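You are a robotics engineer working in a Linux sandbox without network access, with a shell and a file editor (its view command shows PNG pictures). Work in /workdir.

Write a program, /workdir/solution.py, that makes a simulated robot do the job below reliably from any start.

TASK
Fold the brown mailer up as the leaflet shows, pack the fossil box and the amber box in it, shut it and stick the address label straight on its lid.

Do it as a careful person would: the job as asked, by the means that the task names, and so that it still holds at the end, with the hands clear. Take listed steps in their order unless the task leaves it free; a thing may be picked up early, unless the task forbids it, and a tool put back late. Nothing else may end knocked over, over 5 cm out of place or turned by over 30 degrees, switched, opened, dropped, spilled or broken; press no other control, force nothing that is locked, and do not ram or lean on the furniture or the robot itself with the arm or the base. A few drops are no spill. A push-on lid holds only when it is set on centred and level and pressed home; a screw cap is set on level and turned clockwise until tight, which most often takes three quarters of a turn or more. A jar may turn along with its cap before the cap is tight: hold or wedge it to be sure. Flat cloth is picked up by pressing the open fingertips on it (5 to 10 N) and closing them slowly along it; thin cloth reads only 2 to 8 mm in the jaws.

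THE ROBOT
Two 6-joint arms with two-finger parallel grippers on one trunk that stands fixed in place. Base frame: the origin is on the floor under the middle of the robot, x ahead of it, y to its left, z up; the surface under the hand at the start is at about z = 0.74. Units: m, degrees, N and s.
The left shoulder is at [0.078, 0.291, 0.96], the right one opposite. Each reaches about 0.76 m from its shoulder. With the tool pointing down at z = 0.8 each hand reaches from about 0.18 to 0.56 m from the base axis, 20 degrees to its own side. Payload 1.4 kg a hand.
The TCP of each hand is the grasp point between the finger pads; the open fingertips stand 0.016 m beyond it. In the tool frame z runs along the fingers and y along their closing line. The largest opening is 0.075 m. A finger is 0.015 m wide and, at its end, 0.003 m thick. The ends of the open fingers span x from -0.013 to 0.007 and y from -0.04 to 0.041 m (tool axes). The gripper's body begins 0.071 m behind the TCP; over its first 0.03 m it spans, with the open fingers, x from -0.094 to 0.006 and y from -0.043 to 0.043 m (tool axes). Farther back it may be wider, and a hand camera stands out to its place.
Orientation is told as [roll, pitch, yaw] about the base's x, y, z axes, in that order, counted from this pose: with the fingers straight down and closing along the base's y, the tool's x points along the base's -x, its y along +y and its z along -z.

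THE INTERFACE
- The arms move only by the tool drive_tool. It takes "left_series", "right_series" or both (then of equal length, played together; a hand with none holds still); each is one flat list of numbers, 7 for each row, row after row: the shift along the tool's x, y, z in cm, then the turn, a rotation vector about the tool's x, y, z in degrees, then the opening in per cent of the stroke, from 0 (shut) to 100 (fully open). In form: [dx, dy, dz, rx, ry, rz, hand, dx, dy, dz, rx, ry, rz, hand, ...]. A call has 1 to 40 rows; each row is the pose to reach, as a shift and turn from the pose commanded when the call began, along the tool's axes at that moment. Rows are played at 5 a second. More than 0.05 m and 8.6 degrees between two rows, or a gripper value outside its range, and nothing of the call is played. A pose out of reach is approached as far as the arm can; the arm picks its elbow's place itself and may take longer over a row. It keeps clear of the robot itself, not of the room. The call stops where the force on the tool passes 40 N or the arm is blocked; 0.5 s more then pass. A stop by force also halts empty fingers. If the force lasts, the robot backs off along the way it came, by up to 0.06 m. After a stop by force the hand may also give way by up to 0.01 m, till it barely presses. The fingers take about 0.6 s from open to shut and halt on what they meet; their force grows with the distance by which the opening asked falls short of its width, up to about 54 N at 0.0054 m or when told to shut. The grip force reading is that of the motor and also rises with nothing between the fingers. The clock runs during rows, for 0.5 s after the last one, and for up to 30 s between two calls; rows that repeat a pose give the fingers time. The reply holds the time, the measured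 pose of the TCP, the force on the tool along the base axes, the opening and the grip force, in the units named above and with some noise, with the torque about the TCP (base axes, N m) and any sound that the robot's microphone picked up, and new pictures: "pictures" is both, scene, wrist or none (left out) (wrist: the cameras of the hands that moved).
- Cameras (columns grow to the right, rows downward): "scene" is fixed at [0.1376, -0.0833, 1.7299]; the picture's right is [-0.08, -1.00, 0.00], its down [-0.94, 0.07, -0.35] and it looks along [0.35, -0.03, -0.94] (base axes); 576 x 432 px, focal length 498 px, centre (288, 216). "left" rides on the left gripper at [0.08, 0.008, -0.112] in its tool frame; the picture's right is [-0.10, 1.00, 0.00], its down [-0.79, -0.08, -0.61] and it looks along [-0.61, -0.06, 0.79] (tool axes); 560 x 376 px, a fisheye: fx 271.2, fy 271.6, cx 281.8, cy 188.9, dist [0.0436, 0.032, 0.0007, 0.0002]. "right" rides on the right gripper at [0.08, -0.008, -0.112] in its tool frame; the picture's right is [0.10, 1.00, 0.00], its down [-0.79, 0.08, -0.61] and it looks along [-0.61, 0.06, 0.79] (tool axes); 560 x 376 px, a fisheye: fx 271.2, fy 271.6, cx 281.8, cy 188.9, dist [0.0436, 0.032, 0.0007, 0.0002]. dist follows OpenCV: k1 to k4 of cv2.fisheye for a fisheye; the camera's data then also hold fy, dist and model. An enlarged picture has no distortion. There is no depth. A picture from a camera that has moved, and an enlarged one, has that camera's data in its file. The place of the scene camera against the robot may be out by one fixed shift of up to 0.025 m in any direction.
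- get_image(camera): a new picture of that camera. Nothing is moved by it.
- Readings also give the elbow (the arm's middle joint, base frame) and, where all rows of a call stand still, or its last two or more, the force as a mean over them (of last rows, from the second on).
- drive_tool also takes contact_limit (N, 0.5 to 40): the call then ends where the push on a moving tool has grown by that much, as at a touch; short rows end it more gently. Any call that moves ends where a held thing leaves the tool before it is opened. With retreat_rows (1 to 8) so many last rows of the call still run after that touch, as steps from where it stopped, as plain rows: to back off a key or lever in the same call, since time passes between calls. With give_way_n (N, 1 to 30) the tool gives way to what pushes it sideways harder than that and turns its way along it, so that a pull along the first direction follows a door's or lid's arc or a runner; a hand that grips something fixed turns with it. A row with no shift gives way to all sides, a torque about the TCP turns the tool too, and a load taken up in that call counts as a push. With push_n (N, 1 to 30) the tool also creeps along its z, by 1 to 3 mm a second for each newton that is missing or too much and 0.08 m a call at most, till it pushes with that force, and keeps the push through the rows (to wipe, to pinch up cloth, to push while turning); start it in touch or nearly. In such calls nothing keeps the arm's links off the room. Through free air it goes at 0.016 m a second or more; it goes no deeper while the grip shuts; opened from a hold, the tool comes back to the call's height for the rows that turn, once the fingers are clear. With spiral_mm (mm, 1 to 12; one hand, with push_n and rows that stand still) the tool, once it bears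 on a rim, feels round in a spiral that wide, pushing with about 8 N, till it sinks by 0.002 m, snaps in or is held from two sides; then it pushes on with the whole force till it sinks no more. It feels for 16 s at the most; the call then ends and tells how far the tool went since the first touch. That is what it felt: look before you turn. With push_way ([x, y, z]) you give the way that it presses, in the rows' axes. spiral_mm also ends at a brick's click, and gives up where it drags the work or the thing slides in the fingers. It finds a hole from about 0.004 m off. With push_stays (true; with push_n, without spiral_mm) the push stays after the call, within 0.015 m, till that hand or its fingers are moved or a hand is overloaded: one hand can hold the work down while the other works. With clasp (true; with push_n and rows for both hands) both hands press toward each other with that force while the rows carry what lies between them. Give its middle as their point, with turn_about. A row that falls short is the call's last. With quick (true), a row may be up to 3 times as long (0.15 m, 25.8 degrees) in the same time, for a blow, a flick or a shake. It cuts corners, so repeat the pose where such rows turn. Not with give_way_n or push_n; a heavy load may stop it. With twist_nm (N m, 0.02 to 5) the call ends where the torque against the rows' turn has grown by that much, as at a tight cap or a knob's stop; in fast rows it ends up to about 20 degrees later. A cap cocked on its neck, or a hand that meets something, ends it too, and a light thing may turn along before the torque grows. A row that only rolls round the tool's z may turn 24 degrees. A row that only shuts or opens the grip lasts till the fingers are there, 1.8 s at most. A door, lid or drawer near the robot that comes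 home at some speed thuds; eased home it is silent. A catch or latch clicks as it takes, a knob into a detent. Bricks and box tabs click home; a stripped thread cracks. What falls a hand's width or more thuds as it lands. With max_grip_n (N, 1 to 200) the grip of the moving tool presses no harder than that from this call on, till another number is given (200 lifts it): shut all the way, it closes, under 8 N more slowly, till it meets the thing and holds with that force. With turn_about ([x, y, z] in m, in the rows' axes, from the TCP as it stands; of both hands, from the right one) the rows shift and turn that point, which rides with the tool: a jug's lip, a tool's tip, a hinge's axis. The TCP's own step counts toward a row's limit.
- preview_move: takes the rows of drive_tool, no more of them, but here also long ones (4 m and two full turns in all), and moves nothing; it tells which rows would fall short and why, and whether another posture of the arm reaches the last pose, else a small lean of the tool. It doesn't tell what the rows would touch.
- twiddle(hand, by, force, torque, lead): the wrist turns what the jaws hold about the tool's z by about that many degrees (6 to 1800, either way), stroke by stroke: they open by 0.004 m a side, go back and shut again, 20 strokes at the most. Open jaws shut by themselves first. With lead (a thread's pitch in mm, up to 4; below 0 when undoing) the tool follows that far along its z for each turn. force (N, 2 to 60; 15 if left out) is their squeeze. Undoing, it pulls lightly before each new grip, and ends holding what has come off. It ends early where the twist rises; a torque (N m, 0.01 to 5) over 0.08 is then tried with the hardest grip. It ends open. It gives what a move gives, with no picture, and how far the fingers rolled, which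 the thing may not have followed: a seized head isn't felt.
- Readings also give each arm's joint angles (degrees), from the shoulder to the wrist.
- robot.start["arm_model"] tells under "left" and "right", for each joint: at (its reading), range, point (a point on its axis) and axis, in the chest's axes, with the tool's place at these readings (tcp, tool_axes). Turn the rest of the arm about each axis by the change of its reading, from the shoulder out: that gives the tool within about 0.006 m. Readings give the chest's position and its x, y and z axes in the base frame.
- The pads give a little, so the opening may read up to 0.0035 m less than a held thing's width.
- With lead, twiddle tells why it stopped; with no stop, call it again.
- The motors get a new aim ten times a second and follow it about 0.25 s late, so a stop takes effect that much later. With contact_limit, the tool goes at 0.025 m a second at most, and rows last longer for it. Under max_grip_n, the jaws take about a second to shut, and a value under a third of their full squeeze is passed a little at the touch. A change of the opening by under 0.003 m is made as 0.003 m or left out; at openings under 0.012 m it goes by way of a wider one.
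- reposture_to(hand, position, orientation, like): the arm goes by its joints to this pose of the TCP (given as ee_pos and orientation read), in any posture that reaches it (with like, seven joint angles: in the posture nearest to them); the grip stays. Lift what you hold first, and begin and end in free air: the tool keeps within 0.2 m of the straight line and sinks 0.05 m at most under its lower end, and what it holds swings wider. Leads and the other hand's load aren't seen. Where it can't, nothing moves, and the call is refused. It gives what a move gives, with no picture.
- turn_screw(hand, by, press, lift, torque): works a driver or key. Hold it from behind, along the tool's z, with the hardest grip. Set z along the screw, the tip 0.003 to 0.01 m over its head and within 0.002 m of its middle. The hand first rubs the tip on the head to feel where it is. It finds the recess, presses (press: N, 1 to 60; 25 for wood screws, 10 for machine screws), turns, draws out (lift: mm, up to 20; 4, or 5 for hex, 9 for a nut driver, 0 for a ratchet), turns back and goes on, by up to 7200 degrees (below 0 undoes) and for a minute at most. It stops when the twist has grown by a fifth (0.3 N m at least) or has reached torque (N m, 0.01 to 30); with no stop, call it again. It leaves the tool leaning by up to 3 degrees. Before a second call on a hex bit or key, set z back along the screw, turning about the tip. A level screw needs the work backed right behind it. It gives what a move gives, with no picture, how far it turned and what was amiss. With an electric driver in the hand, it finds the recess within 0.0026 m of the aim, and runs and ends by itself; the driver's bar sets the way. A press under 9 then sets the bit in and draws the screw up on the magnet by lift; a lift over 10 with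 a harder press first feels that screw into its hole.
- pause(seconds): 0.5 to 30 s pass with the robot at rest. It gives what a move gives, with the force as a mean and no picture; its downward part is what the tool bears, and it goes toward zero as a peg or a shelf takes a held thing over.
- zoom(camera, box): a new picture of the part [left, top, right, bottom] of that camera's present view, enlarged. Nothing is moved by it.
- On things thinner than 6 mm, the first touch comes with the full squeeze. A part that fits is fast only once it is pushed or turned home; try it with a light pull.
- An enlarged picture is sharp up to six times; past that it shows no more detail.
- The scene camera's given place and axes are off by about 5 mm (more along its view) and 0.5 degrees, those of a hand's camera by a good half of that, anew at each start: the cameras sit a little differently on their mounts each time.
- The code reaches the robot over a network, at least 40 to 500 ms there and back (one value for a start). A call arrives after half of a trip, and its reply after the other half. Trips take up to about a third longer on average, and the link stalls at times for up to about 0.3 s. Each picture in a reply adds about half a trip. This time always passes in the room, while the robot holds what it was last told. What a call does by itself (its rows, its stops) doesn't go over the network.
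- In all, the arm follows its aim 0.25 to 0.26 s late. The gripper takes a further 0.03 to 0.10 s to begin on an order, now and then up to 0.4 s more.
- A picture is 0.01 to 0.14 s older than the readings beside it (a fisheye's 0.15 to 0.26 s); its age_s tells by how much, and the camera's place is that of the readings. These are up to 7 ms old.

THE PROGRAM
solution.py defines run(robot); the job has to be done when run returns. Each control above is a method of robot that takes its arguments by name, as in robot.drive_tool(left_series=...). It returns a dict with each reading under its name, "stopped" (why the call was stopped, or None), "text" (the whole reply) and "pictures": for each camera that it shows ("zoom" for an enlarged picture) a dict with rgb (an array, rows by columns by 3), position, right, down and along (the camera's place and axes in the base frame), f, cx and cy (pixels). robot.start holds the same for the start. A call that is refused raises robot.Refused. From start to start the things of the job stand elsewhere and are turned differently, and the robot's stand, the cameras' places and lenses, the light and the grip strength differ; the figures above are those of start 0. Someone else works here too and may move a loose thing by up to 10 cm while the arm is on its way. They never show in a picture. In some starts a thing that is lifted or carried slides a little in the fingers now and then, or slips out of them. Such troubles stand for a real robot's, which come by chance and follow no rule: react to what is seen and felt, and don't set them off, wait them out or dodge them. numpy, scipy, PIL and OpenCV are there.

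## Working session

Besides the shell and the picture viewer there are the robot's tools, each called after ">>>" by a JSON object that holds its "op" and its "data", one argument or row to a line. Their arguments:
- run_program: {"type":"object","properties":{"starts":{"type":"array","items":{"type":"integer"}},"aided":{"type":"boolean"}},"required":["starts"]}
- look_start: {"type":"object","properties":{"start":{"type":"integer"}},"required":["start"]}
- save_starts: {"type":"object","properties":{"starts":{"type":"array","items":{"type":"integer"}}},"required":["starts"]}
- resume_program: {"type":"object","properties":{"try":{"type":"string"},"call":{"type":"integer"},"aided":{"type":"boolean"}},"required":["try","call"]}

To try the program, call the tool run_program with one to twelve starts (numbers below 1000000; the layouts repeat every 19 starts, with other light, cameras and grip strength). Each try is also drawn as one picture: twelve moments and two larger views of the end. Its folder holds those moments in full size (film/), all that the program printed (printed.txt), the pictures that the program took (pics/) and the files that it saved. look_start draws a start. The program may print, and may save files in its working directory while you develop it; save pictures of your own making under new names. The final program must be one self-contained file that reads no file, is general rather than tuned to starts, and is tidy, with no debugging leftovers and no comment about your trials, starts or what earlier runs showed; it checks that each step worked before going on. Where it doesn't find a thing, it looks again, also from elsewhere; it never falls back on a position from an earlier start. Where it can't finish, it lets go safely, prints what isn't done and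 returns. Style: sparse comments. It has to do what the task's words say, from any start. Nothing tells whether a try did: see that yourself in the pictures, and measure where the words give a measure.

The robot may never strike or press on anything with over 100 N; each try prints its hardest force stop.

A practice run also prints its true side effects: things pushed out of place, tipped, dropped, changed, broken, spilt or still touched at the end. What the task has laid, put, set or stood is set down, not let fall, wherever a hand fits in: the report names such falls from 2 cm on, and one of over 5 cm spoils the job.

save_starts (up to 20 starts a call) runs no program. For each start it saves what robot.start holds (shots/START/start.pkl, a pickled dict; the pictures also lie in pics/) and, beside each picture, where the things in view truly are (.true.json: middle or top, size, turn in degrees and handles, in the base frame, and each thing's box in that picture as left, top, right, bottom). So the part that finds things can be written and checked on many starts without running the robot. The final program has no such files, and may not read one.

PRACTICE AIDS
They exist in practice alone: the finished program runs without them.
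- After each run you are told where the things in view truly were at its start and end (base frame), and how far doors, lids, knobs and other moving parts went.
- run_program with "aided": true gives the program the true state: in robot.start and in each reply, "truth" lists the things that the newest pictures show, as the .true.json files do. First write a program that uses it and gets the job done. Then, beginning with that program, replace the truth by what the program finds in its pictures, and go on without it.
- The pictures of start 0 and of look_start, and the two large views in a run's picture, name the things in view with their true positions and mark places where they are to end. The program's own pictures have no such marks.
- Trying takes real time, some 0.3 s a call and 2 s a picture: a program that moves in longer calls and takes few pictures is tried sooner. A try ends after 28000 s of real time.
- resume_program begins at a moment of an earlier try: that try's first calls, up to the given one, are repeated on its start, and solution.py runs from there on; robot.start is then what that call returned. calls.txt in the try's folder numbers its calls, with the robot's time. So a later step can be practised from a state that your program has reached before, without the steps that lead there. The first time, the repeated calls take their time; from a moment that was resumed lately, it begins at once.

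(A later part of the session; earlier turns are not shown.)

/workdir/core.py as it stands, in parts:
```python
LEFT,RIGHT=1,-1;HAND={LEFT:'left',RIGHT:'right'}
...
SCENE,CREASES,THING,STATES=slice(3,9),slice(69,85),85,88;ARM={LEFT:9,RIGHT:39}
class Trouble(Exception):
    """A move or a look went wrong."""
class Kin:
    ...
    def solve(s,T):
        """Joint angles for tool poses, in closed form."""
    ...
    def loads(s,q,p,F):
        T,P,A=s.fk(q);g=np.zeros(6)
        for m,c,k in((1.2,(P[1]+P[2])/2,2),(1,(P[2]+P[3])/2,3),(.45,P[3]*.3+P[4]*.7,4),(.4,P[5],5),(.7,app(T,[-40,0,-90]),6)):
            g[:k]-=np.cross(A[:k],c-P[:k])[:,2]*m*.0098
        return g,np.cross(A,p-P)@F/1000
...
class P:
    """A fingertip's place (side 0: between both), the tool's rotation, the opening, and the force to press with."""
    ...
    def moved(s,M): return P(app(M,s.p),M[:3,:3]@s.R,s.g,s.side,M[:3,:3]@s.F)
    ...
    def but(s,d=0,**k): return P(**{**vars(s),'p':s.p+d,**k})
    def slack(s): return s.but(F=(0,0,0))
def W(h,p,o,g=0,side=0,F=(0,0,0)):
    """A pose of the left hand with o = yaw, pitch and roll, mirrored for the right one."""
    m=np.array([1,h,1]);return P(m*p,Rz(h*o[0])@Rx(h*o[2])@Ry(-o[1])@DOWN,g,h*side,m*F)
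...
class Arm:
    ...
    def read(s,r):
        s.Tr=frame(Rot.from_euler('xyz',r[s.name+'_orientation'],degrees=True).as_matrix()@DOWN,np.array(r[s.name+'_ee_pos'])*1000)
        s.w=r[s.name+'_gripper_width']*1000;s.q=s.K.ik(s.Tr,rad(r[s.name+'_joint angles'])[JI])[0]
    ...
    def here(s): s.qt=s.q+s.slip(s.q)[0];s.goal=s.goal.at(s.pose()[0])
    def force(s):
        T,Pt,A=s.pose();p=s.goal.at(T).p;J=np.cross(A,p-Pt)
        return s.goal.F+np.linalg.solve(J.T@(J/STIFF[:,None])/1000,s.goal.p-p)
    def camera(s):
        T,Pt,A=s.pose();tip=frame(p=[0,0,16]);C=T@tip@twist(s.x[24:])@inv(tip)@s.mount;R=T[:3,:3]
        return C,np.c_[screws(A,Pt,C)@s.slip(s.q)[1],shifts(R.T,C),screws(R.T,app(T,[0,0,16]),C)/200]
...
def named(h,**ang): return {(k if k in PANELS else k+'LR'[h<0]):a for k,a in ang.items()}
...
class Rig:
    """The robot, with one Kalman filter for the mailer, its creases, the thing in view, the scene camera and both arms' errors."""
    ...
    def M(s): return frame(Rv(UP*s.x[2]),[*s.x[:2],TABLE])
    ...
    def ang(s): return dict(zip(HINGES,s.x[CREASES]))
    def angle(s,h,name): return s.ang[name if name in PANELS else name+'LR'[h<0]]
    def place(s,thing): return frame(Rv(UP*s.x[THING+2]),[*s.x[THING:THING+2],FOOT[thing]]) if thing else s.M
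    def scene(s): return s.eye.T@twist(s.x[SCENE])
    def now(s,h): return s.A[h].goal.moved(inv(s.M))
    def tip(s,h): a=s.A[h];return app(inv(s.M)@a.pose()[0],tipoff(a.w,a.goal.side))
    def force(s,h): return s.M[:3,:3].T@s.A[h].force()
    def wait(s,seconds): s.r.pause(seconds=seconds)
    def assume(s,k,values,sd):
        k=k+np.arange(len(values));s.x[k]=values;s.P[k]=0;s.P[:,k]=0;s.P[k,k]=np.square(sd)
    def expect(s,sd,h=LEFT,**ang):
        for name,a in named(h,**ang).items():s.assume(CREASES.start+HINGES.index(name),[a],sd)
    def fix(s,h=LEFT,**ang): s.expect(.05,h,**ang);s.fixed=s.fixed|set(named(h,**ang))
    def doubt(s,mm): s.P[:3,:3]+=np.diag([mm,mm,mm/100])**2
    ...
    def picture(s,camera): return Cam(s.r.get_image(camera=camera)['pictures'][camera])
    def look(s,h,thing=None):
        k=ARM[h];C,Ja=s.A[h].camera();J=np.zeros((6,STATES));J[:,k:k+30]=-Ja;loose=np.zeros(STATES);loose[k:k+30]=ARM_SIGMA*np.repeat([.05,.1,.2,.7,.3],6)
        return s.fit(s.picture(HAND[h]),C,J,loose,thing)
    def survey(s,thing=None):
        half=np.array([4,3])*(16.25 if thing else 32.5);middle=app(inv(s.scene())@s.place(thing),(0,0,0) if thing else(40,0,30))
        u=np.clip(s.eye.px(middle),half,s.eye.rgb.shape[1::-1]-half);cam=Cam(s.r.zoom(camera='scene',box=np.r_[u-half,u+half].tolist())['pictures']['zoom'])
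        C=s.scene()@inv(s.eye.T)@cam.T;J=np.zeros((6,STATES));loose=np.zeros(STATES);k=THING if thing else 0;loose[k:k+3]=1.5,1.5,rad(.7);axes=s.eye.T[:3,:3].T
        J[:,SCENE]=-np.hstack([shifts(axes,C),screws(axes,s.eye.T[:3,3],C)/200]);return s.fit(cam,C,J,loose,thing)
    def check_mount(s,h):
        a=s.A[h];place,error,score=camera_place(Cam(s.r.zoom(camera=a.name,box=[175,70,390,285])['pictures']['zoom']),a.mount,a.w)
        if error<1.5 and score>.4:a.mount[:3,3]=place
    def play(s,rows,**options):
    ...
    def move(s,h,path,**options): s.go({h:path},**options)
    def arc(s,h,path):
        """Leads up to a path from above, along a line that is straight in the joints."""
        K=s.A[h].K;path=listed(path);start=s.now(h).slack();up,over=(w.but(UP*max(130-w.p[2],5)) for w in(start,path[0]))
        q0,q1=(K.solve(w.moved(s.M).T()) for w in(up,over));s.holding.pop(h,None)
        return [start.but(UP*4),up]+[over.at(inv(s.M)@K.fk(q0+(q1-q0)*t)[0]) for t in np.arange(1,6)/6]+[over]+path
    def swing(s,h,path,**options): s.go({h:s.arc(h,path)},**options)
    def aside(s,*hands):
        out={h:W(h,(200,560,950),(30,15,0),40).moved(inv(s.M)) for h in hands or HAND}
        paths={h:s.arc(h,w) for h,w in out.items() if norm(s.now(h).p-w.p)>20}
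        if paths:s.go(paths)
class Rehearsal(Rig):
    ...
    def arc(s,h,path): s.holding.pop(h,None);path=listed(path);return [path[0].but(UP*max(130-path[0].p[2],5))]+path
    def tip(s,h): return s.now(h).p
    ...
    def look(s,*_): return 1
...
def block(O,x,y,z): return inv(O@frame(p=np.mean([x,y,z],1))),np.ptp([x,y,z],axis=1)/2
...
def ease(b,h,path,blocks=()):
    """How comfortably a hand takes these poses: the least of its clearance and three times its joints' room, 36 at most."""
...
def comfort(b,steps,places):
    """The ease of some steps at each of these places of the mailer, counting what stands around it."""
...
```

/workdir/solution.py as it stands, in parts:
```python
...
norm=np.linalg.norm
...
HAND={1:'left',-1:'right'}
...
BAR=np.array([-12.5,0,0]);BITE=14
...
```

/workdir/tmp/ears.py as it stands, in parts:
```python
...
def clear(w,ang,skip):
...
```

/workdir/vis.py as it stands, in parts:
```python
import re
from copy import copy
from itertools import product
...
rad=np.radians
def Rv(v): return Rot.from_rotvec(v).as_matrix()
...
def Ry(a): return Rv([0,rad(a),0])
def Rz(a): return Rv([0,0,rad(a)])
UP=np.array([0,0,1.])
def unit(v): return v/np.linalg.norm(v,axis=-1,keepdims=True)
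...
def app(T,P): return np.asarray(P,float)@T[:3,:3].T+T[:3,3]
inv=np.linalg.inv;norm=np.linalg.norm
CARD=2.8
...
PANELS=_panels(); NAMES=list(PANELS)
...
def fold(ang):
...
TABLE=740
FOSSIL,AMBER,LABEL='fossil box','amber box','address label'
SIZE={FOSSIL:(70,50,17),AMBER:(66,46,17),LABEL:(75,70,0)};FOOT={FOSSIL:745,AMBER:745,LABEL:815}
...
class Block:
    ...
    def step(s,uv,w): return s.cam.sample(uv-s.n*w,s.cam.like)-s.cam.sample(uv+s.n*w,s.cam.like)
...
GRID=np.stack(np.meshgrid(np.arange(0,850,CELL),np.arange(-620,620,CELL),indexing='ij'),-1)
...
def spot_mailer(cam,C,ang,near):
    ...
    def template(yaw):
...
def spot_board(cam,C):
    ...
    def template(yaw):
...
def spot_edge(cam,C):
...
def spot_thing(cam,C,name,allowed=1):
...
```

```bash
cd /workdir; sed -i 's/score>.4:a.mount/score>.25:a.mount/' core.py
cat > job.py <<'E'
class Unfinished(Exception):
    """A part of the job could not be done."""
def table(*rows):
    T=np.array(rows,float);return lambda a:[np.interp(a,T[:,0],c) for c in T.T[1:]]
def sight(b,h,thing=None):
    if not(b.look(h,thing) or b.look(h,thing)):raise Trouble(f'the {thing or "mailer"} is not where it was')
def find_mailer(b):
    cam=b.picture('scene');score,x,y,yaw=spot_mailer(cam,b.scene(),b.ang,b.x[:2])
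    if norm([x,y,2*yaw]-b.x[:3]*[1,1,2/rad(1)])>18 and score>.4:b.assume(0,[x,y,rad(yaw)],[5,5,.05])
    b.doubt(5);return b.survey()
def find(b,h,thing):
    """Finds a thing on a hand's side with the scene camera."""
    for _ in range(3):
        b.aside();score,x,y,yaw=spot_thing(b.picture('scene'),b.scene(),thing,beside(h));b.assume(THING,[x,y,rad(yaw)],[6,6,.1])
        if score>.3 and b.survey(thing)>.4:return
    raise Trouble(f'the {thing} is not to be seen')
def beside(h): return(GRID[...,0]>220)&(GRID[...,0]<720)&(abs(GRID[...,1]-h*280)<260)
def recover(b):
    for h in HAND:
        if h not in b.holding:
            with suppress(Trouble):w=b.now(h).slack();b.move(h,[w,w.but(g=max(w.g,25))],hold=2)
            with suppress(Trouble):b.aside(h)
    if b.holding:b.doubt(4);b.survey()
    else:find_mailer(b)
def attempt(b,what,step,done=lambda:True,tries=3):
    """Does a step until its check holds."""
    for _ in range(tries):
        try:
            step()
            if done():return
        except Trouble as trouble:print(f'{what}: {trouble}');recover(b)
    raise Unfinished(what)
def look_round(b):
    b.aside();b.x[:3]=370,0,0;cam=b.picture('scene');_,x,y,yaw=spot_mailer(cam,b.scene(),b.ang,b.x[:2]);b.assume(0,[x,y,rad(yaw)],[25,25,.1])
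    if not b.survey():raise Trouble('the mailer is not to be seen')
    stand=inv(b.M)@frame(Rz(np.clip(yaw,-10,10)),[np.clip(x,340,400),np.clip(y,-70,70),TABLE])
    for k,(p,o) in enumerate((((0,140,110),(-40,5,0)),((60,150,70),(-10,15,-20)))):
        views={h:W(h,p,o,75).moved(stand) for h in HAND};b.go({h:w if k else b.arc(h,w) for h,w in views.items()},free=.5)
        for h in HAND:
            if not k:b.check_mount(h)
            sight(b,h)
    C=b.scene();spot=lambda found:frame(Rz(found[3]),[*found[1:3],TABLE]);one,two=(np.array(spot_thing(cam,C,n,beside(LEFT))[1:3]) for n in(FOSSIL,AMBER))
    tray=spot([0,*(one+two)/2,np.degrees(np.arctan2(*(one-two)[::-1]))]);feeder=spot(spot_thing(cam,C,LABEL,beside(RIGHT)));board=spot(spot_board(cam,C))@frame(Ry(15))
    b.obstacles=[block(tray,(-105,105),(-55,55),(-50,22)),block(feeder,(-14,105),(-60,60),(-50,75)),block(feeder,(-38,0),(-50,50),(70,78)),block(board,(0,200),(-210,210),(-50,330))];b.edge=spot_edge(cam,C)
def slide(b,goal,press=6):
    """Drags the flat mailer by a fingertip of each hand."""
    start=b.x[:3].copy();shift=inv(b.M)@frame(Rv(UP*goal[2]),[*goal[:2],TABLE]);spots=[((-20,170),(-90,12,0)),((30,170),(-90,12,-15)),((-30,150),(-60,30,0))]
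    if b.ang['back']<5:spots+=[((85,110),(-90,25,-10)),((175,105),(-90,25,0))]
    worth=lambda h,p,o:ease(b,h,[W(h,[*p,z],o).moved(M) for z in(0,100) for M in(np.eye(4),shift)],b.obstacles)
    grips={h:max(spots,key=lambda spot:worth(h,*spot)) for h in HAND};at=lambda h,z,F=0:W(h,[*grips[h][0],z],grips[h][1],F=(0,0,-F))
    b.go({h:b.arc(h,at(h,60)) for h in HAND})
    for h in HAND:sight(b,h)
    b.go({h:at(h,15) for h in HAND});b.go({h:at(h,2,press) for h in HAND},step=4);start=b.x[:3].copy()
    local={h:b.tip(h)*[1,1,0]+UP*2 for h in HAND};drag={h:np.zeros(3) for h in HAND};n=int(norm((goal-start)*[1,1,170])/25)+1
    for t in np.r_[1:n+1,n,n]/n:
        b.x[:3]=start+(goal-start)*t;b.go({h:at(h,2).but(p=local[h],F=drag[h]-UP*press) for h in HAND},step=8)
        drag={h:.9*np.clip(b.force(h)*[1,1,0],-5,5) for h in HAND}
    one,two=(b.tip(h) for h in HAND);heading=lambda v:np.arctan2(v[1],v[0]);middle=app(b.M,(one+two)/2)
    b.x[2]+=heading(one-two)-heading(local[LEFT]-local[RIGHT]);b.x[:2]=(middle-Rv(UP*b.x[2])@(local[LEFT]+local[RIGHT])/2)[:2]
    for a in b.A.values():a.here()
    b.go({h:[b.now(h).but(F=-UP*press),b.now(h).slack().but(UP*15)] for h in HAND});b.aside();b.doubt(7);b.survey()
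def carry(b,h,goal):
    """Drags the mailer by its pinched front wall."""
    w=b.now(h);light=w.but(F=-UP*2);b.move(h,light);b.x[:3]=goal;b.move(h,light,step=12);b.move(h,w,hold=3);b.doubt(7);b.survey();b.look(h)
def settle(b,steps,later=()):
    """Brings the mailer to where the hands can do these steps."""
    for k in range(3):
        _,goal=best_place(b,steps,later);now,best=comfort(b,steps,np.array([b.x[:3],goal]))
        if norm((goal-b.x[:3])*[1,1,120])<8 or k and now>min(best-6,18):return
        holders=[h for h,what in b.holding.items() if what=='front']
        if holders:carry(b,holders[0],goal)
        else:slide(b,goal)
def press_down(b,h,where,p,o,F,g,pull=(0,0)):
    if b.holding.get(h)==where:return
    at=lambda z,F=(0,0,0):W(h,[*p[:2],p[2]+z],o,g,0,F)
    b.swing(h,[at(90),at(40)]);sight(b,h);b.move(h,at(17));b.move(h,at(2),step=6);b.move(h,at(0,[*pull,-F]));b.holding[h]=where
def lift_off(b,h,z):
    w=b.now(h).slack();b.move(h,[w.but(UP*4),w.but(UP*z)]);b.holding.pop(h,None)
class Flap:
    """A free edge of a panel, lifted to bend a crease of yield moment M; the creases in give bend along elastically."""
    def __init__(s,b,h,panel,point,normal,hinge,M,yaw,give={},held='base'):
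        vars(s).update(b=b,h=h,panel=next(iter(named(LEFT,**{panel:0}))),p=np.array([*point,CARD/2]),n=np.array([*normal,0.]),hinge=hinge,M=M,yaw=yaw,give=give,held=held)
        s.way=-np.sign(s.n@Rz(yaw)[:,1]);s.g=30;s.off=np.zeros(3);s.flat=unit(s.n);s.before={k:b.angle(h,k) for k in give};s.note()
    def note(s): s.rest=max(s.b.angle(s.h,s.hinge),0);s.most=max(14,s.rest/.45+10)
    def measure(s,rest):
        s.b.expect(8,s.h,**{s.hinge:rest});s.b.look(s.h);s.b.survey();s.note()
    def load(s,a): return np.clip((a-s.rest)/(s.most-s.rest),0,1)
    def frame(s,a,more=0):
        T=fold(named(LEFT,**{s.hinge:a+more},**{k:s.before[k]+v*s.load(a) for k,v in s.give.items()}));return inv(T[s.held])@T[s.panel]
    def edge(s,a): return app(s.frame(a),s.p)+s.off
    def lever(s,a,inset=0): return app(s.frame(a,1)-s.frame(a),s.p-inset*s.n)/rad(1)
    def finger(s,p,lean,pitch,F=(0,0,0)): return W(s.h,p,(s.yaw,pitch,s.way*lean),s.g,-s.way,np.array(F))
    def at(s,a,lean,pitch,inset=0,N=0,load=1):
        T=s.frame(a);F=-N*T[:3,:3]@s.n;v=s.lever(a,inset);F=F+T[:3,2]*(s.M*s.load(a)-F@v)/(T[:3,2]@v)
        return s.finger(app(T,s.p-inset*s.n)+s.off,lean,pitch,F*load+.2*N*UP)
    def flick(s,N,top,pitch,lean=8):
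        """Catches the edge of a flat panel on a finger's pad and lifts it until it stays up a little."""
        b,h=s.b,s.h;e=s.p*[1,1,0];p=e+s.n*9;w=lambda p,F=(0,0,0):s.finger(p,lean,pitch,F)
        b.swing(h,[w(p+UP*90-s.n*30),w(p+UP*35)]);sight(b,h);b.move(h,w(p+UP*12),step=4,free=1);b.move(h,w(p-UP*2),step=3)
        b.move(h,[w(e-UP*2,-s.n*2),w(e-UP*2,-s.n*2-UP*3),w(e-UP*2,-s.n*N-UP*2)],step=2);s.off=(b.tip(h)*[1,h,1]-s.p)*[1,1,0]
        b.move(h,[s.at(0,lean,pitch,0,N).but(UP*2)]+[s.at(a,lean,pitch,0,N) for a in(7,14,top)],step=24)
        s.most,s.rest=top,.43*(top-10);back=s.rest+.2*(top-s.rest)
        b.move(h,[s.at(back,lean,pitch,0,2),s.at(back,lean,pitch,-14,0,0)],step=14);s.off*=0;s.measure(s.rest*.7)
    def loosen(s,height,*how):
        for _ in range(4):
            if s.edge(s.rest)[2]>height:return
            s.flick(*how)
        raise Trouble('the edge does not come up')
    def lifting(s,a,N,tilt,depth):
        lean,pitch=tilt(a)[:2];v=s.lever(a);shut=s.g==0
        up=rad(np.clip(lean-18*shut+14,0,90-np.degrees(np.arctan2(-v@s.flat,v[2]))));d=UP*np.sin(up)-s.flat*np.cos(up)
        return s.finger(s.edge(a)-UP*depth-s.flat*(depth*np.tan(rad(lean))-shut*(3+.3*depth)),lean,pitch,d*max(N,s.M*s.load(a)/(d@v)))
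    def under(s,N,tilt,top,depth=14,step=7):
        """Gets a finger under the raised edge and lifts it to the angle top."""
        b,h,a0=s.b,s.h,s.rest;beside=lambda z:s.finger(s.edge(s.rest)+s.flat*12+UP*z,*tilt(s.rest)[:2])
        if norm(b.now(h).p-beside(30).p)>70:b.swing(h,beside(70));sight(b,h)
        b.move(h,beside(28));sight(b,h);s.note();a0=s.rest;first=min(depth,s.edge(a0)[2]-7)
        b.move(h,beside(6),step=6,free=1);b.move(h,beside(-first),step=6);b.move(h,[s.lifting(a0,N*.6,tilt,first),s.lifting(a0,N,tilt,first)],step=4)
        b.move(h,[s.lifting(a0+(top-a0)*t,N,tilt,first+(depth-first)*t) for t in(.08,.2,.4,.6,.8,1)],step=step)
    def let_down(s,tilt,top,keep):
        s.most,s.rest=top,max(s.rest,keep*(top-10));s.b.move(s.h,[s.lifting(a,.3,tilt,14) for a in np.linspace(top,s.rest,4)[1:]],step=14)
        s.b.move(s.h,s.b.now(s.h).slack().but(s.n*[16,16*s.h,0]))
def wing(b,h,hinge,yaw,give,held='base'): return Flap(b,h,'wing',(200.5,98.4),(.947,.321),hinge,320,yaw,give,held)
def crease_back(b,h):
    press_down(b,-h,'base',(0,-5,3),(-90,30,0),15,30,(3,-1));f=wing(b,h,'back',-64,dict(lid=13,wing=10));tilt=table((0,18,15),(50,15,35))
    f.loosen(12,4,32,12);f.under(1.5,tilt,58,step=14);f.let_down(tilt,58,.45);f.measure(f.rest)
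def crease_front(b,h):
    press_down(b,-h,'front wall',(-68,-8,3),(-90,10,-12),15,0,(2,-1));f=wing(b,h,'front',-75,dict(back=22,lid=8,wing=5),'front');tilt=table((0,12,20),(45,12,35))
    f.under(1,tilt,46,step=14);b.wait(8);f.let_down(tilt,46,.55);lift_off(b,-h,60);b.expect(7,front=14);b.expect(5,back=b.ang['back']);b.look(-h);b.look(h);b.survey()
def hold_side(b,h): press_down(b,h,'side',(-15,186,3),(0,0,0),22,30)
def raise_back(b,h):
    hold_side(b,-h);f=wing(b,h,'back',-85,dict(lid=13,wing=10));f.g=0
    tilt=table((20,18,25,14),(55,18,43,14),(85,15,45,14),(100,15,45,42),(135,0,40,42));f.under(1.5,tilt,max(65,f.rest+8),step=14);f.give=dict(lid=9,wing=5);extra=0
    for angles in((80,88),(100,112),(124,134)):
        path=[f.at(a,*tilt(a)) for a in angles];b.move(h,[w.but(F=w.F+extra) for w in path],step=10);extra=.7*(b.force(h)-path[-1].F)*[1,1,0]
    b.wait(25);f.most,f.rest=135,77
    b.move(h,[f.at(a,*tilt(a)) for a in np.linspace(135,f.rest,5)[1:]]+[f.at(f.rest-12,*tilt(f.rest)[:2],inset) for inset in(14,-25)],step=14)
    b.move(h,b.now(h).but([0,h*80,0]));b.expect(20,back=70);b.aside(h);b.survey()
def press_back(b,h):
    hold_side(b,-h);a0=b.ang['back'];tilt=table((60,-36,-50),(75,-24,-46),(100,-10,-40),(125,0,-25),(145,-5,-12))
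    def at(a,F=0,off=0,down=0):
        T=fold({'back':a})['back'];return W(h,app(T,[101,66,-6-off]),(0,*tilt(a)),F=T[:3,2]*F-UP*down)
    way_in=lambda w:[w.but([-30,h*130,110]),w.but([12,h*90,70]),w.but([6,h*30,22]),w]
    b.swing(h,way_in(at(a0,0,9))[:2]);sight(b,h);b.move(h,way_in(at(a0,0,9))[2:],step=15,free=1)
    b.move(h,[at(a,7*(a-a0)/(135-a0)) for a in np.linspace(a0,133,7)],step=9);b.expect(5,back=138)
    for k in range(7):
        b.expect(5,back=max(138,b.ang['back']));b.expect(8,earBL=-8,earBR=-8);b.survey()
        if b.ang['back']>142.5:break
        b.move(h,at(138+k,7+k*.6,0,2+k*1.2),step=5,hold=5)
    b.wait(30);b.move(h,[at(a,7*(a-86)/54) for a in np.linspace(140,86,5)],step=12);b.move(h,way_in(at(81,0,9))[::-1],step=20)
    b.expect(8,back=86);b.expect(6,earBL=-5,earBR=-5);b.aside();b.survey()
def raise_front(b,h):
    press_down(b,-h,'floor',(-2,50,3),(-90,38,0),20,60,(-3,0));f=Flap(b,h,'front',(-112.6,56),(-1,0),'front',320,-90)
    f.under(2,table((15,25,25),(55,22,35),(86,0,35)),86,18);grip=lambda z,pitch,g,F:W(h,(-54,58,z),(-90,pitch,0),g,0,F)
    b.move(h,[grip(40,36,6,(5.5,0,0)),grip(9,36,6,(5.5,0,-3))],step=8);b.move(h,grip(9,36,0,(0,0,-3)),hold=3);check_pinch(b,h,1,6)
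    w=b.now(-h).slack();b.move(-h,[w.but(UP*5),w.but([0,-h*60,70]),w.but([0,-h*140,110])]);b.aside(-h)
    b.move(h,grip(3,30,0,(0,0,-20)),hold=10);b.holding[h]='front';b.fix(front=90);b.doubt(4);b.survey()
def check_pinch(b,h,least,most):
    if not isinstance(b,Rehearsal) and not least<b.A[h].w<most:raise Trouble(f'the fingers hold {b.A[h].w:.1f} mm')
def take_front(b,h):
    if b.holding.get(h)=='front':return
    at=lambda z,g,F=0:W(h,(-55,47+(z-36)*.4,z),(-90,35,0),g,0,(0,0,-F))
    b.swing(h,[at(130,44).but([-20,0,0]),at(85,44)]);sight(b,h);b.move(h,at(36,44),step=12,free=1);b.move(h,at(36,0),hold=3);check_pinch(b,h,1,6)
    b.move(h,at(36,0,15),hold=3);b.holding[h]='front';b.doubt(4);b.survey()
def let_go(b,h):
    if h not in b.holding:return
    w=b.now(h).slack();b.move(h,[w,w.but([-6,0,3],g=36)],hold=2);b.move(h,w.but([-6,h*30,70],g=36),step=12);b.aside(h)
def turn_ear(b,h,ear,wall,tilt,r,height,top,M=100):
    """Sweeps an ear or a wing round past its place and lets it spring back; wall gives its carrier's angle meanwhile."""
    parent,_,pivot,outline=PANELS[ear+'L'];X=np.sign(outline[0][0])*(54+height)
    def at(a,load=1,off=0):
        T=fold({**b.ang,parent:wall(a),ear+'L':a})[ear+'L'];return W(h,app(T,[X,pivot+r-min(a,60)/6,-3-off]),tilt(a),F=T[:3,2]*M*load/r)
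    a0=b.angle(h,ear);first=lambda:at(a0,0,14);b.swing(h,[first().but([0,h*25,150]),first().but([0,h*25,60])],step=20);sight(b,h)
    b.move(h,[first().but([0,h*25,30]),first()],step=20);b.move(h,[at(a0,0)]+[at(a) for a in np.linspace(max(14,a0+10),top,8)],step=7);b.wait(8);rest=.6*(top-10)
    b.move(h,[at(a,load) for a,load in zip(np.linspace(top,rest,4)[1:],(.6,.3,0))]+[at(rest,0,10)],step=12)
    w=b.now(h);b.move(h,[w.but([-10,h*25,40]),w.but([-25,h*50,100])]);b.expect(30,h,**{ear:rest-5})
    if parent not in b.fixed:b.expect(8,**{parent:wall(top)})
    b.look(h);b.aside(h);b.survey()
def back_ear(b,h):
    free='back' not in b.fixed;wall=table((0,b.ang['back']),(14,88),(60,84 if free else 88),(125,75 if free else 84))
    turn_ear(b,h,'earB',lambda a:wall(a)[0],table((0,15,12,-45),(45,15,15,-45),(90,0,42,-40),(150,-10,46,-27)),39,22,150 if free else 145)
def front_ear(b,h): turn_ear(b,h,'earF',lambda a:88,lambda a:(-90,38,0),38,28,126)
def nudge_back(b,h):
    at=lambda X,Y=106,Z=104,F=0:W(h,(X,Y,Z),(0,22,-35),F=(-F,0,0));X=86+120/np.tan(rad(b.ang['back']))
    b.swing(h,[at(0,200,120),at(X,175,110),at(X)]);b.move(h,at(54,F=1),step=10);b.move(h,at(90),step=10);b.move(h,[at(95,175,110),at(0,200,120)])
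    b.expect(8,back=84);b.aside(h);b.survey()
def U(a): return np.array([0,np.cos(rad(a)),np.sin(rad(a))])
SIDE=np.array([-5,85.6,1.4]);SIDE_PITCH=27
def lift_side(b,h):
    f=Flap(b,h,'inner',(-5,207.2),(0,1),'top',80,5,dict(outer=10,inner=13));f.loosen(10,3,45,8);f.yaw=0;f.under(1,table((15,25,10),(57,10,SIDE_PITCH)),57,18)
    held=lambda outer,psi,M,g=0,r=38:W(h,SIDE+59.1*U(outer)+6.8*U(psi-8)+r*U(psi),(0,SIDE_PITCH,psi-90),g,0,U(outer+90)*M/59)
    b.move(h,held(10,80,70,6),step=8);b.move(h,held(10,80,70),hold=3);check_pinch(b,h,1,6)
    b.move(h,[held(16,82,190),held(35,90,190),held(55,97,200),held(70,101,210),held(80,104,230)],step=8);b.wait(3)
    b.move(h,[held(60,85,100),held(40,65,0),held(40,65,0,24),held(40,65,0,24,85)],step=12);b.move(h,b.now(h).but(U(-25)*[1,45*h,45]))
    b.expect(10,h,outer=40,top=20);b.expect(3,h,inner=1);b.look(h);b.survey()
def roll_side(b,h):
    """Stands the outer wall up and turns the inner wall over it with the open fingers."""
    a0=b.angle(h,'outer');p0=b.angle(h,'top')+b.angle(h,'inner')
    def spot(outer,phi,r,off=0):
        top=min(phi-min(8,(phi-p0)/4),95);corner=SIDE+59.1*U(outer);return corner,corner+6.8*U(outer+top)+(r-6.8)*U(outer+phi)+(2.5+off)*U(outer+phi-90)
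    def push(outer,phi,r,off=0):
        corner,p=spot(outer,phi,r,off);F=np.linalg.solve([np.cross([1,0,0],p-c)[1:] for c in(SIDE,corner)],[200*(outer-a0)/(90-a0),80*min(1,(phi-p0)/28)])
        return W(h,p,(0,SIDE_PITCH,-42),44,-1,[0,*F])
    def turn(phi,r,F):
        back=np.array([SIDE[0],87.2,35]);d=spot(90,phi,r)[1]-back;return W(h,back,(0,SIDE_PITCH,-np.degrees(np.arctan2(d[2],-d[1]))),norm(d),1,[0,*F])
    b.move(h,[push(a0,p0,70,25),push(a0,p0,22,14)],step=15,free=1)
    b.move(h,[push(a0,p0,22),push((a0+90)/2,p0+11,23),push(89,52,25),push(90,68,26),push(90,82,28)],step=7)
    b.move(h,[turn(95,28,(-3,-2.7)),turn(115,29,(-4,-3)),turn(135,30,(-4.5,-3)),turn(155,32,(-4.5,-3))],step=7)
def lock_side(b,h):
    """Pinches both walls and pushes the inner one down until its tabs click into the floor."""
    at=lambda z,g,F=(0,0,0),Y=82.2,roll=0:W(h,(SIDE[0],Y,z),(0,SIDE_PITCH,roll),g,0,F);b.clicks=0
    b.move(h,[at(30,24,(0,-3,-6),76,4),at(12,28,(0,-3,-11),74,4),at(12,28,(0,-3,0),74,4)],step=4);b.move(h,at(14,0,(0,0,0),82,4),hold=6)
    b.move(h,at(14,0),max_grip_n=11,hold=3);b.move(h,at(12,0,(7,0,-26)),hold=10);b.move(h,at(7,0,(4,0,-20)),max_grip_n=200,hold=3)
    w=at(9,0);b.move(h,[w,w.but(UP*3,g=26)],hold=2);b.move(h,w.but([-25,0,75],g=26),step=12);b.aside(h)
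def close_side(b,h): lift_side(b,h);roll_side(b,h);lock_side(b,h)
def side_steps(h): return [partial(step,h=h) for step in(back_ear,front_ear,close_side)]
def fold_side(b,h):
    name=HAND[h];attempt(b,'making room',lambda:settle(b,side_steps(h)))
    attempt(b,f'folding in the {name} back ear',lambda:back_ear(b,h),lambda:b.angle(h,'earB')>72)
    if b.ang['back']<82:attempt(b,'standing the back wall up',lambda:nudge_back(b,h),lambda:b.ang['back']>80)
    attempt(b,f'folding in the {name} front ear',lambda:front_ear(b,h),lambda:b.angle(h,'earF')>68)
    attempt(b,f'rolling the {name} side wall',lambda:close_side(b,h),lambda:b.clicks>0,1)
    b.fix(h,outer=89.6,top=82,inner=98,earF=90,earB=90,front=89.5,back=89);b.doubt(4);b.survey()
def pack(b,thing,Y):
    width=SIZE[thing][1];at=lambda p,g,F=0,roll=0:W(LEFT,p,(0,30,roll),g,0,(0,0,-F));find(b,LEFT,thing)
    pick=lambda z,g,turn,roll:at((-6,0,z),g,0,roll).moved(inv(b.M)@b.place(thing)@frame(Rz(turn)))
    how=max(product((0,180),(0,-10,10,-20,20)),key=lambda how:min(ease(b,LEFT,[pick(z,72,*how) for z in(7,130)]),24)-abs(how[1])/2)
    b.swing(LEFT,pick(80,72,*how));sight(b,LEFT,thing);b.move(LEFT,pick(40,72,*how),free=1);sight(b,LEFT,thing)
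    b.move(LEFT,pick(7,72,*how),step=12);b.move(LEFT,pick(7,0,*how),hold=4,max_grip_n=12);held=partial(check_pinch,b,LEFT,width-6,width+4);held()
    b.move(LEFT,pick(30,0,*how),step=12);held();b.swing(LEFT,at((-45,190,100),0));held();b.move(LEFT,at((-20,Y,90),0),free=1);held();b.look(LEFT)
    b.move(LEFT,[at((-5,Y,55),0),at((-3,Y,14),0)],step=12);b.move(LEFT,at((-3,Y,9),0,2),step=4,hold=2)
    b.move(LEFT,at((-3,Y,9),width+5,1),hold=3,max_grip_n=200);b.move(LEFT,[at((-5,Y*.85,40),width+5),at((-25,Y*.7,90),width+5),at((-45,190,110),width+5)],step=15)
def fold_wing(b,h):
    take_front(b,-h);lid=table((0,0),(14,10),(60,8),(90,2),(160,-4))
    turn_ear(b,h,'wing',lambda a:lid(a)[0],table((0,15,12,-45),(45,15,15,-45),(90,0,42,-40),(160,-10,56,-27)),40,121,160,80)
def bend_tuck(b,h,top=76,lean=42):
    take_front(b,-h);upright=fold({'back':90})['tuck']
    def at(a,g=0,out=0,M=0):
        w=W(h,app(upright,[244+out*np.cos(rad(lean)),48+out*np.sin(rad(lean)),CARD/2]),(-90,lean,0),g)
        return w.moved(fold({**b.ang,'tuck':a})['tuck']@inv(upright)).but(F=(M/103,0,0))
    a0=b.ang['tuck'];b.swing(h,[at(a0,44,70).but([-40,h*70,0]),at(a0,44,50)]);sight(b,h);b.move(h,at(a0,44),step=12,free=1);b.move(h,at(a0),hold=3);check_pinch(b,h,1,6)
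    b.move(h,[at(a,M=170) for a in np.linspace(max(a0,14),top,4)]);b.wait(6);rest=.6*(top-10)
    b.move(h,[at(rest),at(rest,30),at(rest,30,50)],step=15);b.expect(12,tuck=rest);b.expect(3,lid=0);b.look(h);b.aside(h);b.survey()
def shut(b,h,Y=24,r=31):
    """Takes the corner of lid and tuck flap between the fingers, leads the flap in, and presses the lid down."""
    def spots(lid,tuck):
        T=fold({**b.ang,'lid':lid,'tuck':tuck});return app(T['tuck'],[216+r,Y,0]),app(T['lid'],[216-r,Y,0])
    def hand(p,tilt,g,side,F):
        w=W(h,p,(-90,25,0),g,side,F);R=Ry(-tilt)@w.R;return w.but(-2.5*R[:,2],R=R)
    def grip(lid):
        front,rear=spots(lid,118);d=rear-front;return hand((front+rear)/2,np.degrees(np.arctan2(d[2],d[0])),norm(d),0,(0,0,-3.5))
    press=lambda lid,tuck,tilt,g,F=(0,0,0),up=0:hand(spots(lid,tuck)[0]+UP*up,tilt,g,-1,F)
    home=lambda lid,tilt,g,F:hand(spots(lid,90)[1],tilt,g,1,(0,0,-F))
    a0=b.ang['tuck'];b.swing(h,[press(0,a0,0,66,up=35).but([-30,h*130,0]),press(0,a0,0,66,up=35)]);b.look(h);b.move(h,press(0,a0,0,66,up=10),step=15,free=1)
    b.move(h,[press(0,a0,0,66),press(8,(a0+76)/2,0,66,(0,0,-2.8)),press(10,76,-5,64,(.5,0,-5.3)),press(10,100,-15,56,(1,0,-5.5))],step=7)
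    b.move(h,grip(12),step=7,hold=3);b.move(h,[grip(a) for a in(25,38,50,58,66)],step=7)
    b.move(h,[home(67,14,44,4.5),home(70,8,60,4.5),home(80,4,64,5),home(90,0,66,6)],step=7);b.move(h,home(90,0,66,14),hold=5)
    b.expect(10,lid=88);b.expect(3,tuck=88);b.aside(h);b.doubt(6);b.survey()
def slope(a): return np.array([-np.cos(rad(a)),0,np.sin(rad(a))])
LID=61;ADDRESS=frame(p=(3,-20,LID));BAR=np.array([-12.5,0,0]);BITE=14
def label_grip(O,side,tilt): return lambda p,g=0:P(p,Ry(tilt)@np.c_[[0,-side,0],[0,0,-side],[1,0,0]],g,side).moved(O)
def pinch_path(O,side,tilt):
    w=label_grip(O,side,tilt);at=lambda a:BAR+25*slope(a)-BITE*slope(tilt)
    peel=[w(BAR+[du,0,dz]+(25-BITE)*slope(tilt)) for du,dz in((1,12),(8,32),(16,56),(5,95))]
    return [w(at(0)+[-16,0,55],60),w(at(0)+[-16,0,-1],60)]+[w(at(tilt*k),60*(1-k)) for k in(0,.5,1)]+peel
def lay_path(O,side,tilt):
    w=label_grip(O,side,tilt);at=lambda far,middle:[37.5,0,0]+25*slope(far)+25*slope(middle)+(25-BITE)*slope(tilt)
    return [w(at(tilt,tilt)+UP*z) for z in(60,12,0)]+[w(at(tilt*far,tilt*middle)) for far,middle in((.5,.67),(0,.33),(0,0))]
def turned(a): pivot=np.array([50,80,0]);return frame(Rz(a),pivot-Rz(a)@pivot)
def plan_label(b):
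    """How far to turn the box, which finger goes under the label, and the hand's tilt at the feeder and at the lid."""
    plans=[]
    for side,turn in product(HAND,range(0,41,8)):
        pick=max((ease(b,RIGHT,pinch_path(inv(b.M)@b.place(LABEL),side,t),b.obstacles[1:2])-t*.4,t) for t in range(30,76,9))
        solid=[*b.obstacles,block(b.M@turned(turn),(-56,56),(-88,88),(0,LID))]
        lay=max((ease(b,RIGHT,lay_path(turned(turn)@ADDRESS,side,t),solid)-t*.4,t) for t in range(39,76,9))
        plans.append((min(pick[0],lay[0])+(pick[0]+lay[0])/4-turn/7-6*(turn>0),turn,side,pick[1],lay[1]))
    return max(plans)[1:]
def turn_box(b,a):
    at=lambda X,z,F=0:W(RIGHT,(X,72,z),(-60,15,0),F=(F,0,0));b.swing(RIGHT,[at(-72,110),at(-72,35)])
    path=[at(-59,35,1.2).moved(turned(k)) for k in np.linspace(0,a,4)];b.move(RIGHT,path,step=6);b.move(RIGHT,path[-1].slack().but([-10,0,0]));b.aside()
    b.x[:2]=(b.M@turned(a))[:2,3];b.x[2]+=rad(a);b.doubt(10);find_mailer(b)
def stick_label(b):
    for _ in range(3):
        find(b,RIGHT,LABEL);turn,side,pick,lay=plan_label(b)
        if not turn:break
        turn_box(b,turn)
    path=lambda:pinch_path(inv(b.M)@b.place(LABEL),side,pick);b.swing(RIGHT,path()[0],free=1)
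    for k in(1,2):sight(b,RIGHT,LABEL);b.move(RIGHT,path()[k],step=7,free=1)
    b.look(RIGHT,LABEL);b.move(RIGHT,path()[3:5],step=4,hold=3);b.move(RIGHT,path()[5:],step=10)
    press_down(b,LEFT,'lid',(32,68,LID),(0,0,-42),12,0);path=lay_path(ADDRESS,side,lay)
    b.swing(RIGHT,path[0],free=1);b.look(RIGHT);b.move(RIGHT,path[1],step=8,free=1);b.look(RIGHT);b.move(RIGHT,path[2:],step=4)
    w=path[-1].but(g=14);b.move(RIGHT,w,hold=2);b.move(RIGHT,[w.but([-12,0,-3]),w.but([-28,0,0],F=(-3,0,0)),w.but([-40,0,25],F=(-3,0,0))],step=4);b.aside(RIGHT);b.aside(LEFT)
def smooth_label(b):
    at=lambda u,z,F=0:W(RIGHT,(u,0,z),(0,10,0),40,0,(0,0,-F)).moved(ADDRESS);find_mailer(b);b.swing(RIGHT,at(25,50));b.look(RIGHT)
    for u in(25,0,-25):b.move(RIGHT,[at(u,20),at(u,8)]);b.move(RIGHT,[at(u,0),at(u,0,5)],step=5,hold=2);lift_off(b,RIGHT,20)
    b.aside()
def do(step,*hands): return [partial(step,h=h) for h in hands]
def crease_steps(h): return do(crease_back,h)+do(crease_front,h)
def raise_steps(h): return do(raise_back,h)+do(press_back,h)
def handier(b,steps,later=lambda h:(),bias=0): return max(HAND,key=lambda h:best_place(b,steps(h),steps(h)+list(later(h)))[0]+bias*h)
def survey_table(b): attempt(b,'finding the mailer',lambda:look_round(b))
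def crease_walls(b):
    h=handier(b,crease_steps,raise_steps);attempt(b,'making room',lambda:settle(b,crease_steps(h),crease_steps(h)+raise_steps(h)))
    attempt(b,'creasing the back wall',lambda:crease_back(b,h),lambda:b.ang['back']>14)
    attempt(b,'creasing the front wall',lambda:crease_front(b,h),lambda:b.ang['front']>10);b.aside()
def stand_back(b):
    h=handier(b,raise_steps);attempt(b,'making room',lambda:settle(b,raise_steps(h)))
    attempt(b,'raising the back wall',lambda:raise_back(b,h),lambda:b.ang['back']>58)
    attempt(b,'setting the back wall',lambda:press_back(b,h),lambda:b.ang['back']>72)
def front_steps(h): return do(raise_front,-h)
def stand_front(b):
    h=handier(b,front_steps,lambda h:front_steps(h)+side_steps(h));attempt(b,'making room',lambda:settle(b,front_steps(h),front_steps(h)+side_steps(h)))
    attempt(b,'raising the front wall',lambda:raise_front(b,-h))
def first_side(b): fold_side(b,-next(iter(b.holding)))
def second_side(b):
    h=next(iter(b.holding));let_go(b,h);attempt(b,'holding the front wall',lambda:take_front(b,-h));fold_side(b,h)
def pack_boxes(b):
    for h in HAND:let_go(b,h)
    b.doubt(4);b.survey()
    for thing,Y in((FOSSIL,-28),(AMBER,31)):attempt(b,f'packing the {thing}',lambda:pack(b,thing,Y))
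    b.aside();find_mailer(b)
def fold_lid(b):
    for h in(LEFT,RIGHT):
        let_go(b,h);attempt(b,'holding the front wall',lambda:(take_front(b,-h),settle(b,do(fold_wing,h))))
        attempt(b,f'folding the {HAND[h]} wing',lambda:fold_wing(b,h),lambda:b.angle(h,'wing')>78)
    attempt(b,'making room',lambda:settle(b,do(bend_tuck,RIGHT)+do(shut,RIGHT)))
    attempt(b,'bending the tuck flap',lambda:bend_tuck(b,RIGHT),lambda:b.ang['tuck']>25)
def shut_lid(b):
    let_go(b,LEFT);b.doubt(4);b.survey();attempt(b,'shutting the lid',lambda:shut(b,RIGHT),lambda:b.ang['lid']>86,1);b.fix(lid=91,tuck=88,wingL=92,wingR=92)
def label_lid(b): attempt(b,'sticking the label on',lambda:stick_label(b),tries=1);attempt(b,'pressing the label down',lambda:smooth_label(b))
STAGES=[survey_table,crease_walls,stand_back,stand_front,first_side,second_side,pack_boxes,fold_lid,shut_lid,label_lid]
def run(robot):
    b=Rig(robot)
    try:
        for stage in STAGES:stage(b)
    except(Unfinished,Trouble) as reason:
        print(f'Not done: {reason}, and what comes after it.');b.holding.clear()
        with suppress(Trouble):recover(b)
E
sed -i 's/^from copy import copy/from contextlib import suppress\nfrom copy import copy\nfrom functools import partial/' vis.py
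cat > dev.py <<'E'
# development harness (not part of the final program)
import pickle,base64,traceback,sys,time
np.set_printoptions(precision=1,suppress=True,linewidth=200)
TRUE_NAMES={'front wall':'front','back wall':'back','lid':'lid','tuck flap':'tuck',**{f'{a} {b}':c+a[0].upper() for a in('left','right') for b,c in(('front ear','earF'),('back ear','earB'),('lid wing','wing'),('outer wall','outer'),('wall top','top'),('inner wall','inner'))}}
class Dev:log=open('log.txt','w');now={};pics=();n=0;clock=0;until=None;ck=None
def LOG(*a):print(*a,file=Dev.log,flush=True)
class Counted:
    def __init__(s,r): s.r_=r;s.start=r.start;s.Refused=r.Refused
    def __getattr__(s,k):
        def f(**a):
            try:out=getattr(s.r_,k)(**a)
            except s.Refused as e:LOG('   REFUSED',str(e)[:200]);raise
            Dev.n+=1;Dev.clock=out.get('clock',Dev.clock);t=out.get('truth')
            if t and out.get('pictures'):Dev.now={x['name']:x for x in(t['things'] if isinstance(t,dict) else t)}
            ex=[l for l in out['text'].split('\n') if k=='drive_tool' and not l.startswith(('left_','right_','clock','chest','left joints','right joints','truth','stops so far'))]
            if ex:LOG('   TEXT',str(ex)[:230])
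            return out
        return f
def truths():return {TRUE_NAMES[k[13:]]:x['now'] for k,x in Dev.now.items() if k[13:] in TRUE_NAMES and 'now' in x}
def caller():
    f=sys._getframe(2);o=[]
    while f and len(o)<2:
        n=f.f_code.co_name
        if n not in('move','swing','go','<lambda>','sight','look','survey','attempt','_attempt','<dictcomp>'):o.append(n)
        f=f.f_back
    return '<'.join(o)
def angles(b,all=True):
    t=truths();return ' '.join(f"{k}={a:.0f}"+(f'({t[k]:.0f})' if k in t else '') for k,a in b.ang.items() if max(abs(a),abs(t.get(k,0)))>3 and(k not in b.fixed or abs(a-t.get(k,a))>3))
_go,_fit,_fm,_ft,_attempt,_best=Rig.go,Rig.fit,fit_mailer,fit_thing,attempt,best_place
def go(s,paths,**k):
    who=caller();pic=any(p in who for p in Dev.pics) and not who.startswith('aside')
    _go(s,paths,**k,**({'pictures':'wrist'} if pic else{}))
    for h in paths if not who.startswith('aside') else():
        w=s.now(h);LOG('  ',Dev.n,who,HAND[h][0],w.p.round(),'err',s.tip(h)-w.p,'F',s.force(h),'w',round(s.A[h].w,1),*([f'{k}={v:.0f}' for k,v in truths().items() if abs(v)>3 and k not in s.fixed] if pic else[]))
def dumped(f):
    def g(cam,C0,y0,S,*name):
        out=f(cam,C0,y0,S,*name);Dev.hits=out[2:];pickle.dump((cam.raw,C0,y0,S,out[0],name[0] if name else truths()),open(f'fit_{Dev.n:03d}.pkl','wb'));return out
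    return g
def fit(s,cam,C,J,loose,thing):
    h=LEFT if J[:,9:39].any() else RIGHT if J[:,39:69].any() else 0;old=s.tip(h) if h else 0;share=_fit(s,cam,C,J,loose,thing);m=Dev.now.get(thing or 'brown mailer');k=THING if thing else 0
    est=np.r_[s.x[k:k+2],np.degrees(s.x[k+2])];err=m and est-[*np.array(m['centre'][:2])*1000,m['yaw']+90]
    LOG(' L',Dev.n,HAND.get(h,'scene'),'FAILED'*(not share),'%d/%.2f'%Dev.hits,thing or '',est.round(),'err',err if m else '-',*(['tip',s.tip(h)-old] if h else[]),'' if thing else angles(s));return share
def attempt(b,what,step,done=lambda:True,tries=3):
    def loud():
        try:step()
        except Trouble as t:LOG('* TROUBLE',Dev.n,what,':',t,[f.name for f in traceback.extract_tb(t.__traceback__)][1:-1]);raise
        LOG('*',Dev.n,what,'ok' if done() else 'NOT OK',np.r_[b.x[:2],np.degrees(b.x[2])].round(),angles(b))
    return _attempt(b,what,loud,done,tries)
def best_place(b,steps,later=()):
    t=time.time();w,p=_best(b,steps,later);LOG(' plan',[(s.func.__name__,s.keywords['h']) for s in steps][:2],round(w),(p*[1,1,57.3]).round(),comfort(b,steps,np.array([b.x[:3],p])),round(time.time()-t,1));return w,p
Rig.go,Rig.fit,fit_mailer,fit_thing=go,fit,dumped(_fm),dumped(_ft)
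def save(b,k):
    d={n:v for n,v in vars(b).items() if n not in('r','A','eye')};d['A']={h:{n:vars(v) if n in('goal','K') else v for n,v in vars(a).items()} for h,a in b.A.items()}
    d['eye']={n:v for n,v in vars(b.eye).items() if n not in('rgb','feat','raw')};d['at']=k,Dev.n;pickle.dump(d,open(f'ck_{k}.pkl','wb'));LOG('CHECKPOINT',k,'call',Dev.n,'t',Dev.clock,STAGES[k%len(STAGES)].__name__)
def restore(robot,d):
    mk=lambda c,v:(lambda o:(vars(o).update(v),o)[1])(c.__new__(c));b=mk(Rig,d);b.r=robot;b.eye=mk(Cam,d['eye']);b.eye.rgb=np.zeros((432,576,3));b.A={h:mk(Arm,v) for h,v in d['A'].items()}
    for h,k in ARM.items():a=b.A[h];a.K=mk(Kin,a.K);a.goal=mk(P,a.goal);a.x=b.x[k:k+30]
    return b
def run(robot):
    robot=Counted(robot)
    try:
        if Dev.ck:b=restore(robot,pickle.loads(base64.b64decode(Dev.ck)));first,Dev.n=b.at
        else:b,first=Rig(robot),0
        for k in range(first,Dev.until or len(STAGES)):STAGES[k](b);save(b,k+1)
        LOG('* ALL DONE')
    except Exception as e:LOG('* END',Dev.n,repr(e)[:200],[(f.name,f.lineno) for f in traceback.extract_tb(e.__traceback__)][-4:])
    robot.get_image(camera='scene');LOG('* truth',' '.join(f'{k}={v:.0f}' for k,v in truths().items() if abs(v)>3))
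E
cat > mk.sh <<'E'
# mk.sh UNTIL [RUN STAGE] ; env PICS="'a','b'" takes wrist pictures in those functions
cat vis.py core.py job.py dev.py > solution.py
echo "Dev.until=$1;Dev.pics=[$PICS]" >> solution.py
if [ -n "$2" ]; then echo "Dev.ck='$(base64 -w0 runs/$2_*/ck_$3.pkl)'" >> solution.py; ls -d runs/$2_*; grep "CHECKPOINT $3 " runs/$2_*/log.txt; fi
E
cat > sum.sh <<'E'
# sum.sh N : stage summary of the last N runs
for d in $(ls -d runs/* | tail -${1:-1}); do echo "== $d"; grep -E "^\*|TEXT|REFUSED|FAILED${2:+|$2}" $d/log.txt | grep -v "held thing left" | cut -c1-200; done
E
cat > tmp/off.py <<'E'
import sys,pickle,json,glob,os
os.chdir('/workdir/tmp')
exec(''.join(open('/workdir/'+f).read() for f in('vis.py','core.py','job.py','dev.py')));Dev.log=sys.stdout
def fake(k):
    st=pickle.load(open(f'/workdir/shots/{k}/start.pkl','rb'));T={}
    for f in glob.glob(f'/workdir/shots/{k}/pics/*.true.json'):
        for x in json.load(open(f))['things']:T[x['name']]=x
    b=Rig(type('R',(),dict(start=st,Refused=KeyError)));c=lambda n:np.array(T[n]['centre'][:2])*1000;b.x[:3]=*c('brown mailer'),rad(T['brown mailer']['yaw']+90)
    spot=lambda found:frame(Rz(found[3]),[*found[1:3],TABLE]);one,two=c(FOSSIL),c(AMBER);f=spot_board(b.eye,b.eye.T);b.board=f
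    tray=spot([0,*(one+two)/2,np.degrees(np.arctan2(*(one-two)[::-1]))]);feeder=spot([0,*c(LABEL),T[LABEL]['yaw']+90]);board=spot(f)@frame(Ry(15))
    b.obstacles=[block(tray,(-105,105),(-55,55),(-50,22)),block(feeder,(-14,105),(-60,60),(-50,75)),block(feeder,(-38,0),(-50,50),(70,78)),block(board,(0,200),(-210,210),(-50,330))];b.edge=b.x[0]-190;b.T=T
    return b
def load(run,k):return restore(None,pickle.load(open(glob.glob(f'/workdir/runs/{run}_*/ck_{k}.pkl')[0],'rb')))
E
cat > tmp/t5.py <<'E'
exec(open('/workdir/tmp/off.py').read());best_place=_best
def go(b,steps,later=lambda h:[]):
    h=handier(b,steps,later);w,p=best_place(b,steps(h),steps(h)+later(h));b.x[:3]=p;print('|%2d %4d %4d %3d :%3d'%(h,*(p*[1,1,57.3]),comfort(b,steps(h),p[None])[0]),end=' ');return h
for k in range(19):
    b=fake(k);t=time.time();print('%2d'%k,'%4d %4d %3d'%tuple(b.x[:3]*[1,1,57.3]),'bd %.1f %d %4d %3d'%b.board,end=' ')
    go(b,crease_steps,raise_steps);b.expect(1,back=22,front=14);go(b,raise_steps);b.expect(1,back=84);h=go(b,front_steps,lambda h:front_steps(h)+side_steps(h))
    b.fix(front=90);go(b,lambda _:side_steps(h));b.fix(h,outer=90,top=82,inner=98,earF=90,earB=90,back=89);go(b,lambda _:do(take_front,h)+side_steps(-h));print(round(time.time()-t))
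E
python3 tmp/t5.py
```

```text
 0  432  -33 -20 bd 0.9 699   25  12 Traceback (most recent call last):
  File "/workdir/tmp/t5.py", line 6, in <module>
    go(b,crease_steps,raise_steps);b.expect(1,back=22,front=14);go(b,raise_steps);b.expect(1,back=84);h=go(b,front_steps,lambda h:front_steps(h)+side_steps(h))
    ~~^^^^^^^^^^^^^^^^^^^^^^^^^^^^
  File "/workdir/tmp/t5.py", line 3, in go
    h=handier(b,steps,later);w,p=best_place(b,steps(h),steps(h)+later(h));b.x[:3]=p;print('|%2d %4d %4d %3d :%3d'%(h,*(p*[1,1,57.3]),comfort(b,steps(h),p[None])[0]),end=' ');return h
  File "<string>", line 816, in handier
  File "<string>", line 816, in <lambda>
  File "<string>", line 513, in best_place
  File "<string>", line 504, in comfort
  File "<string>", line 312, in solve
  File "<string>", line 312, in <genexpr>
  File "<string>", line 10, in Rv
  File "scipy/spatial/transform/_rotation.pyx", line 1280, in scipy.spatial.transform._rotation.Rotation.from_rotvec
ValueError: Expected `rot_vec` to have shape (3,) or (N, 3), got (2913, 44, 3)
```

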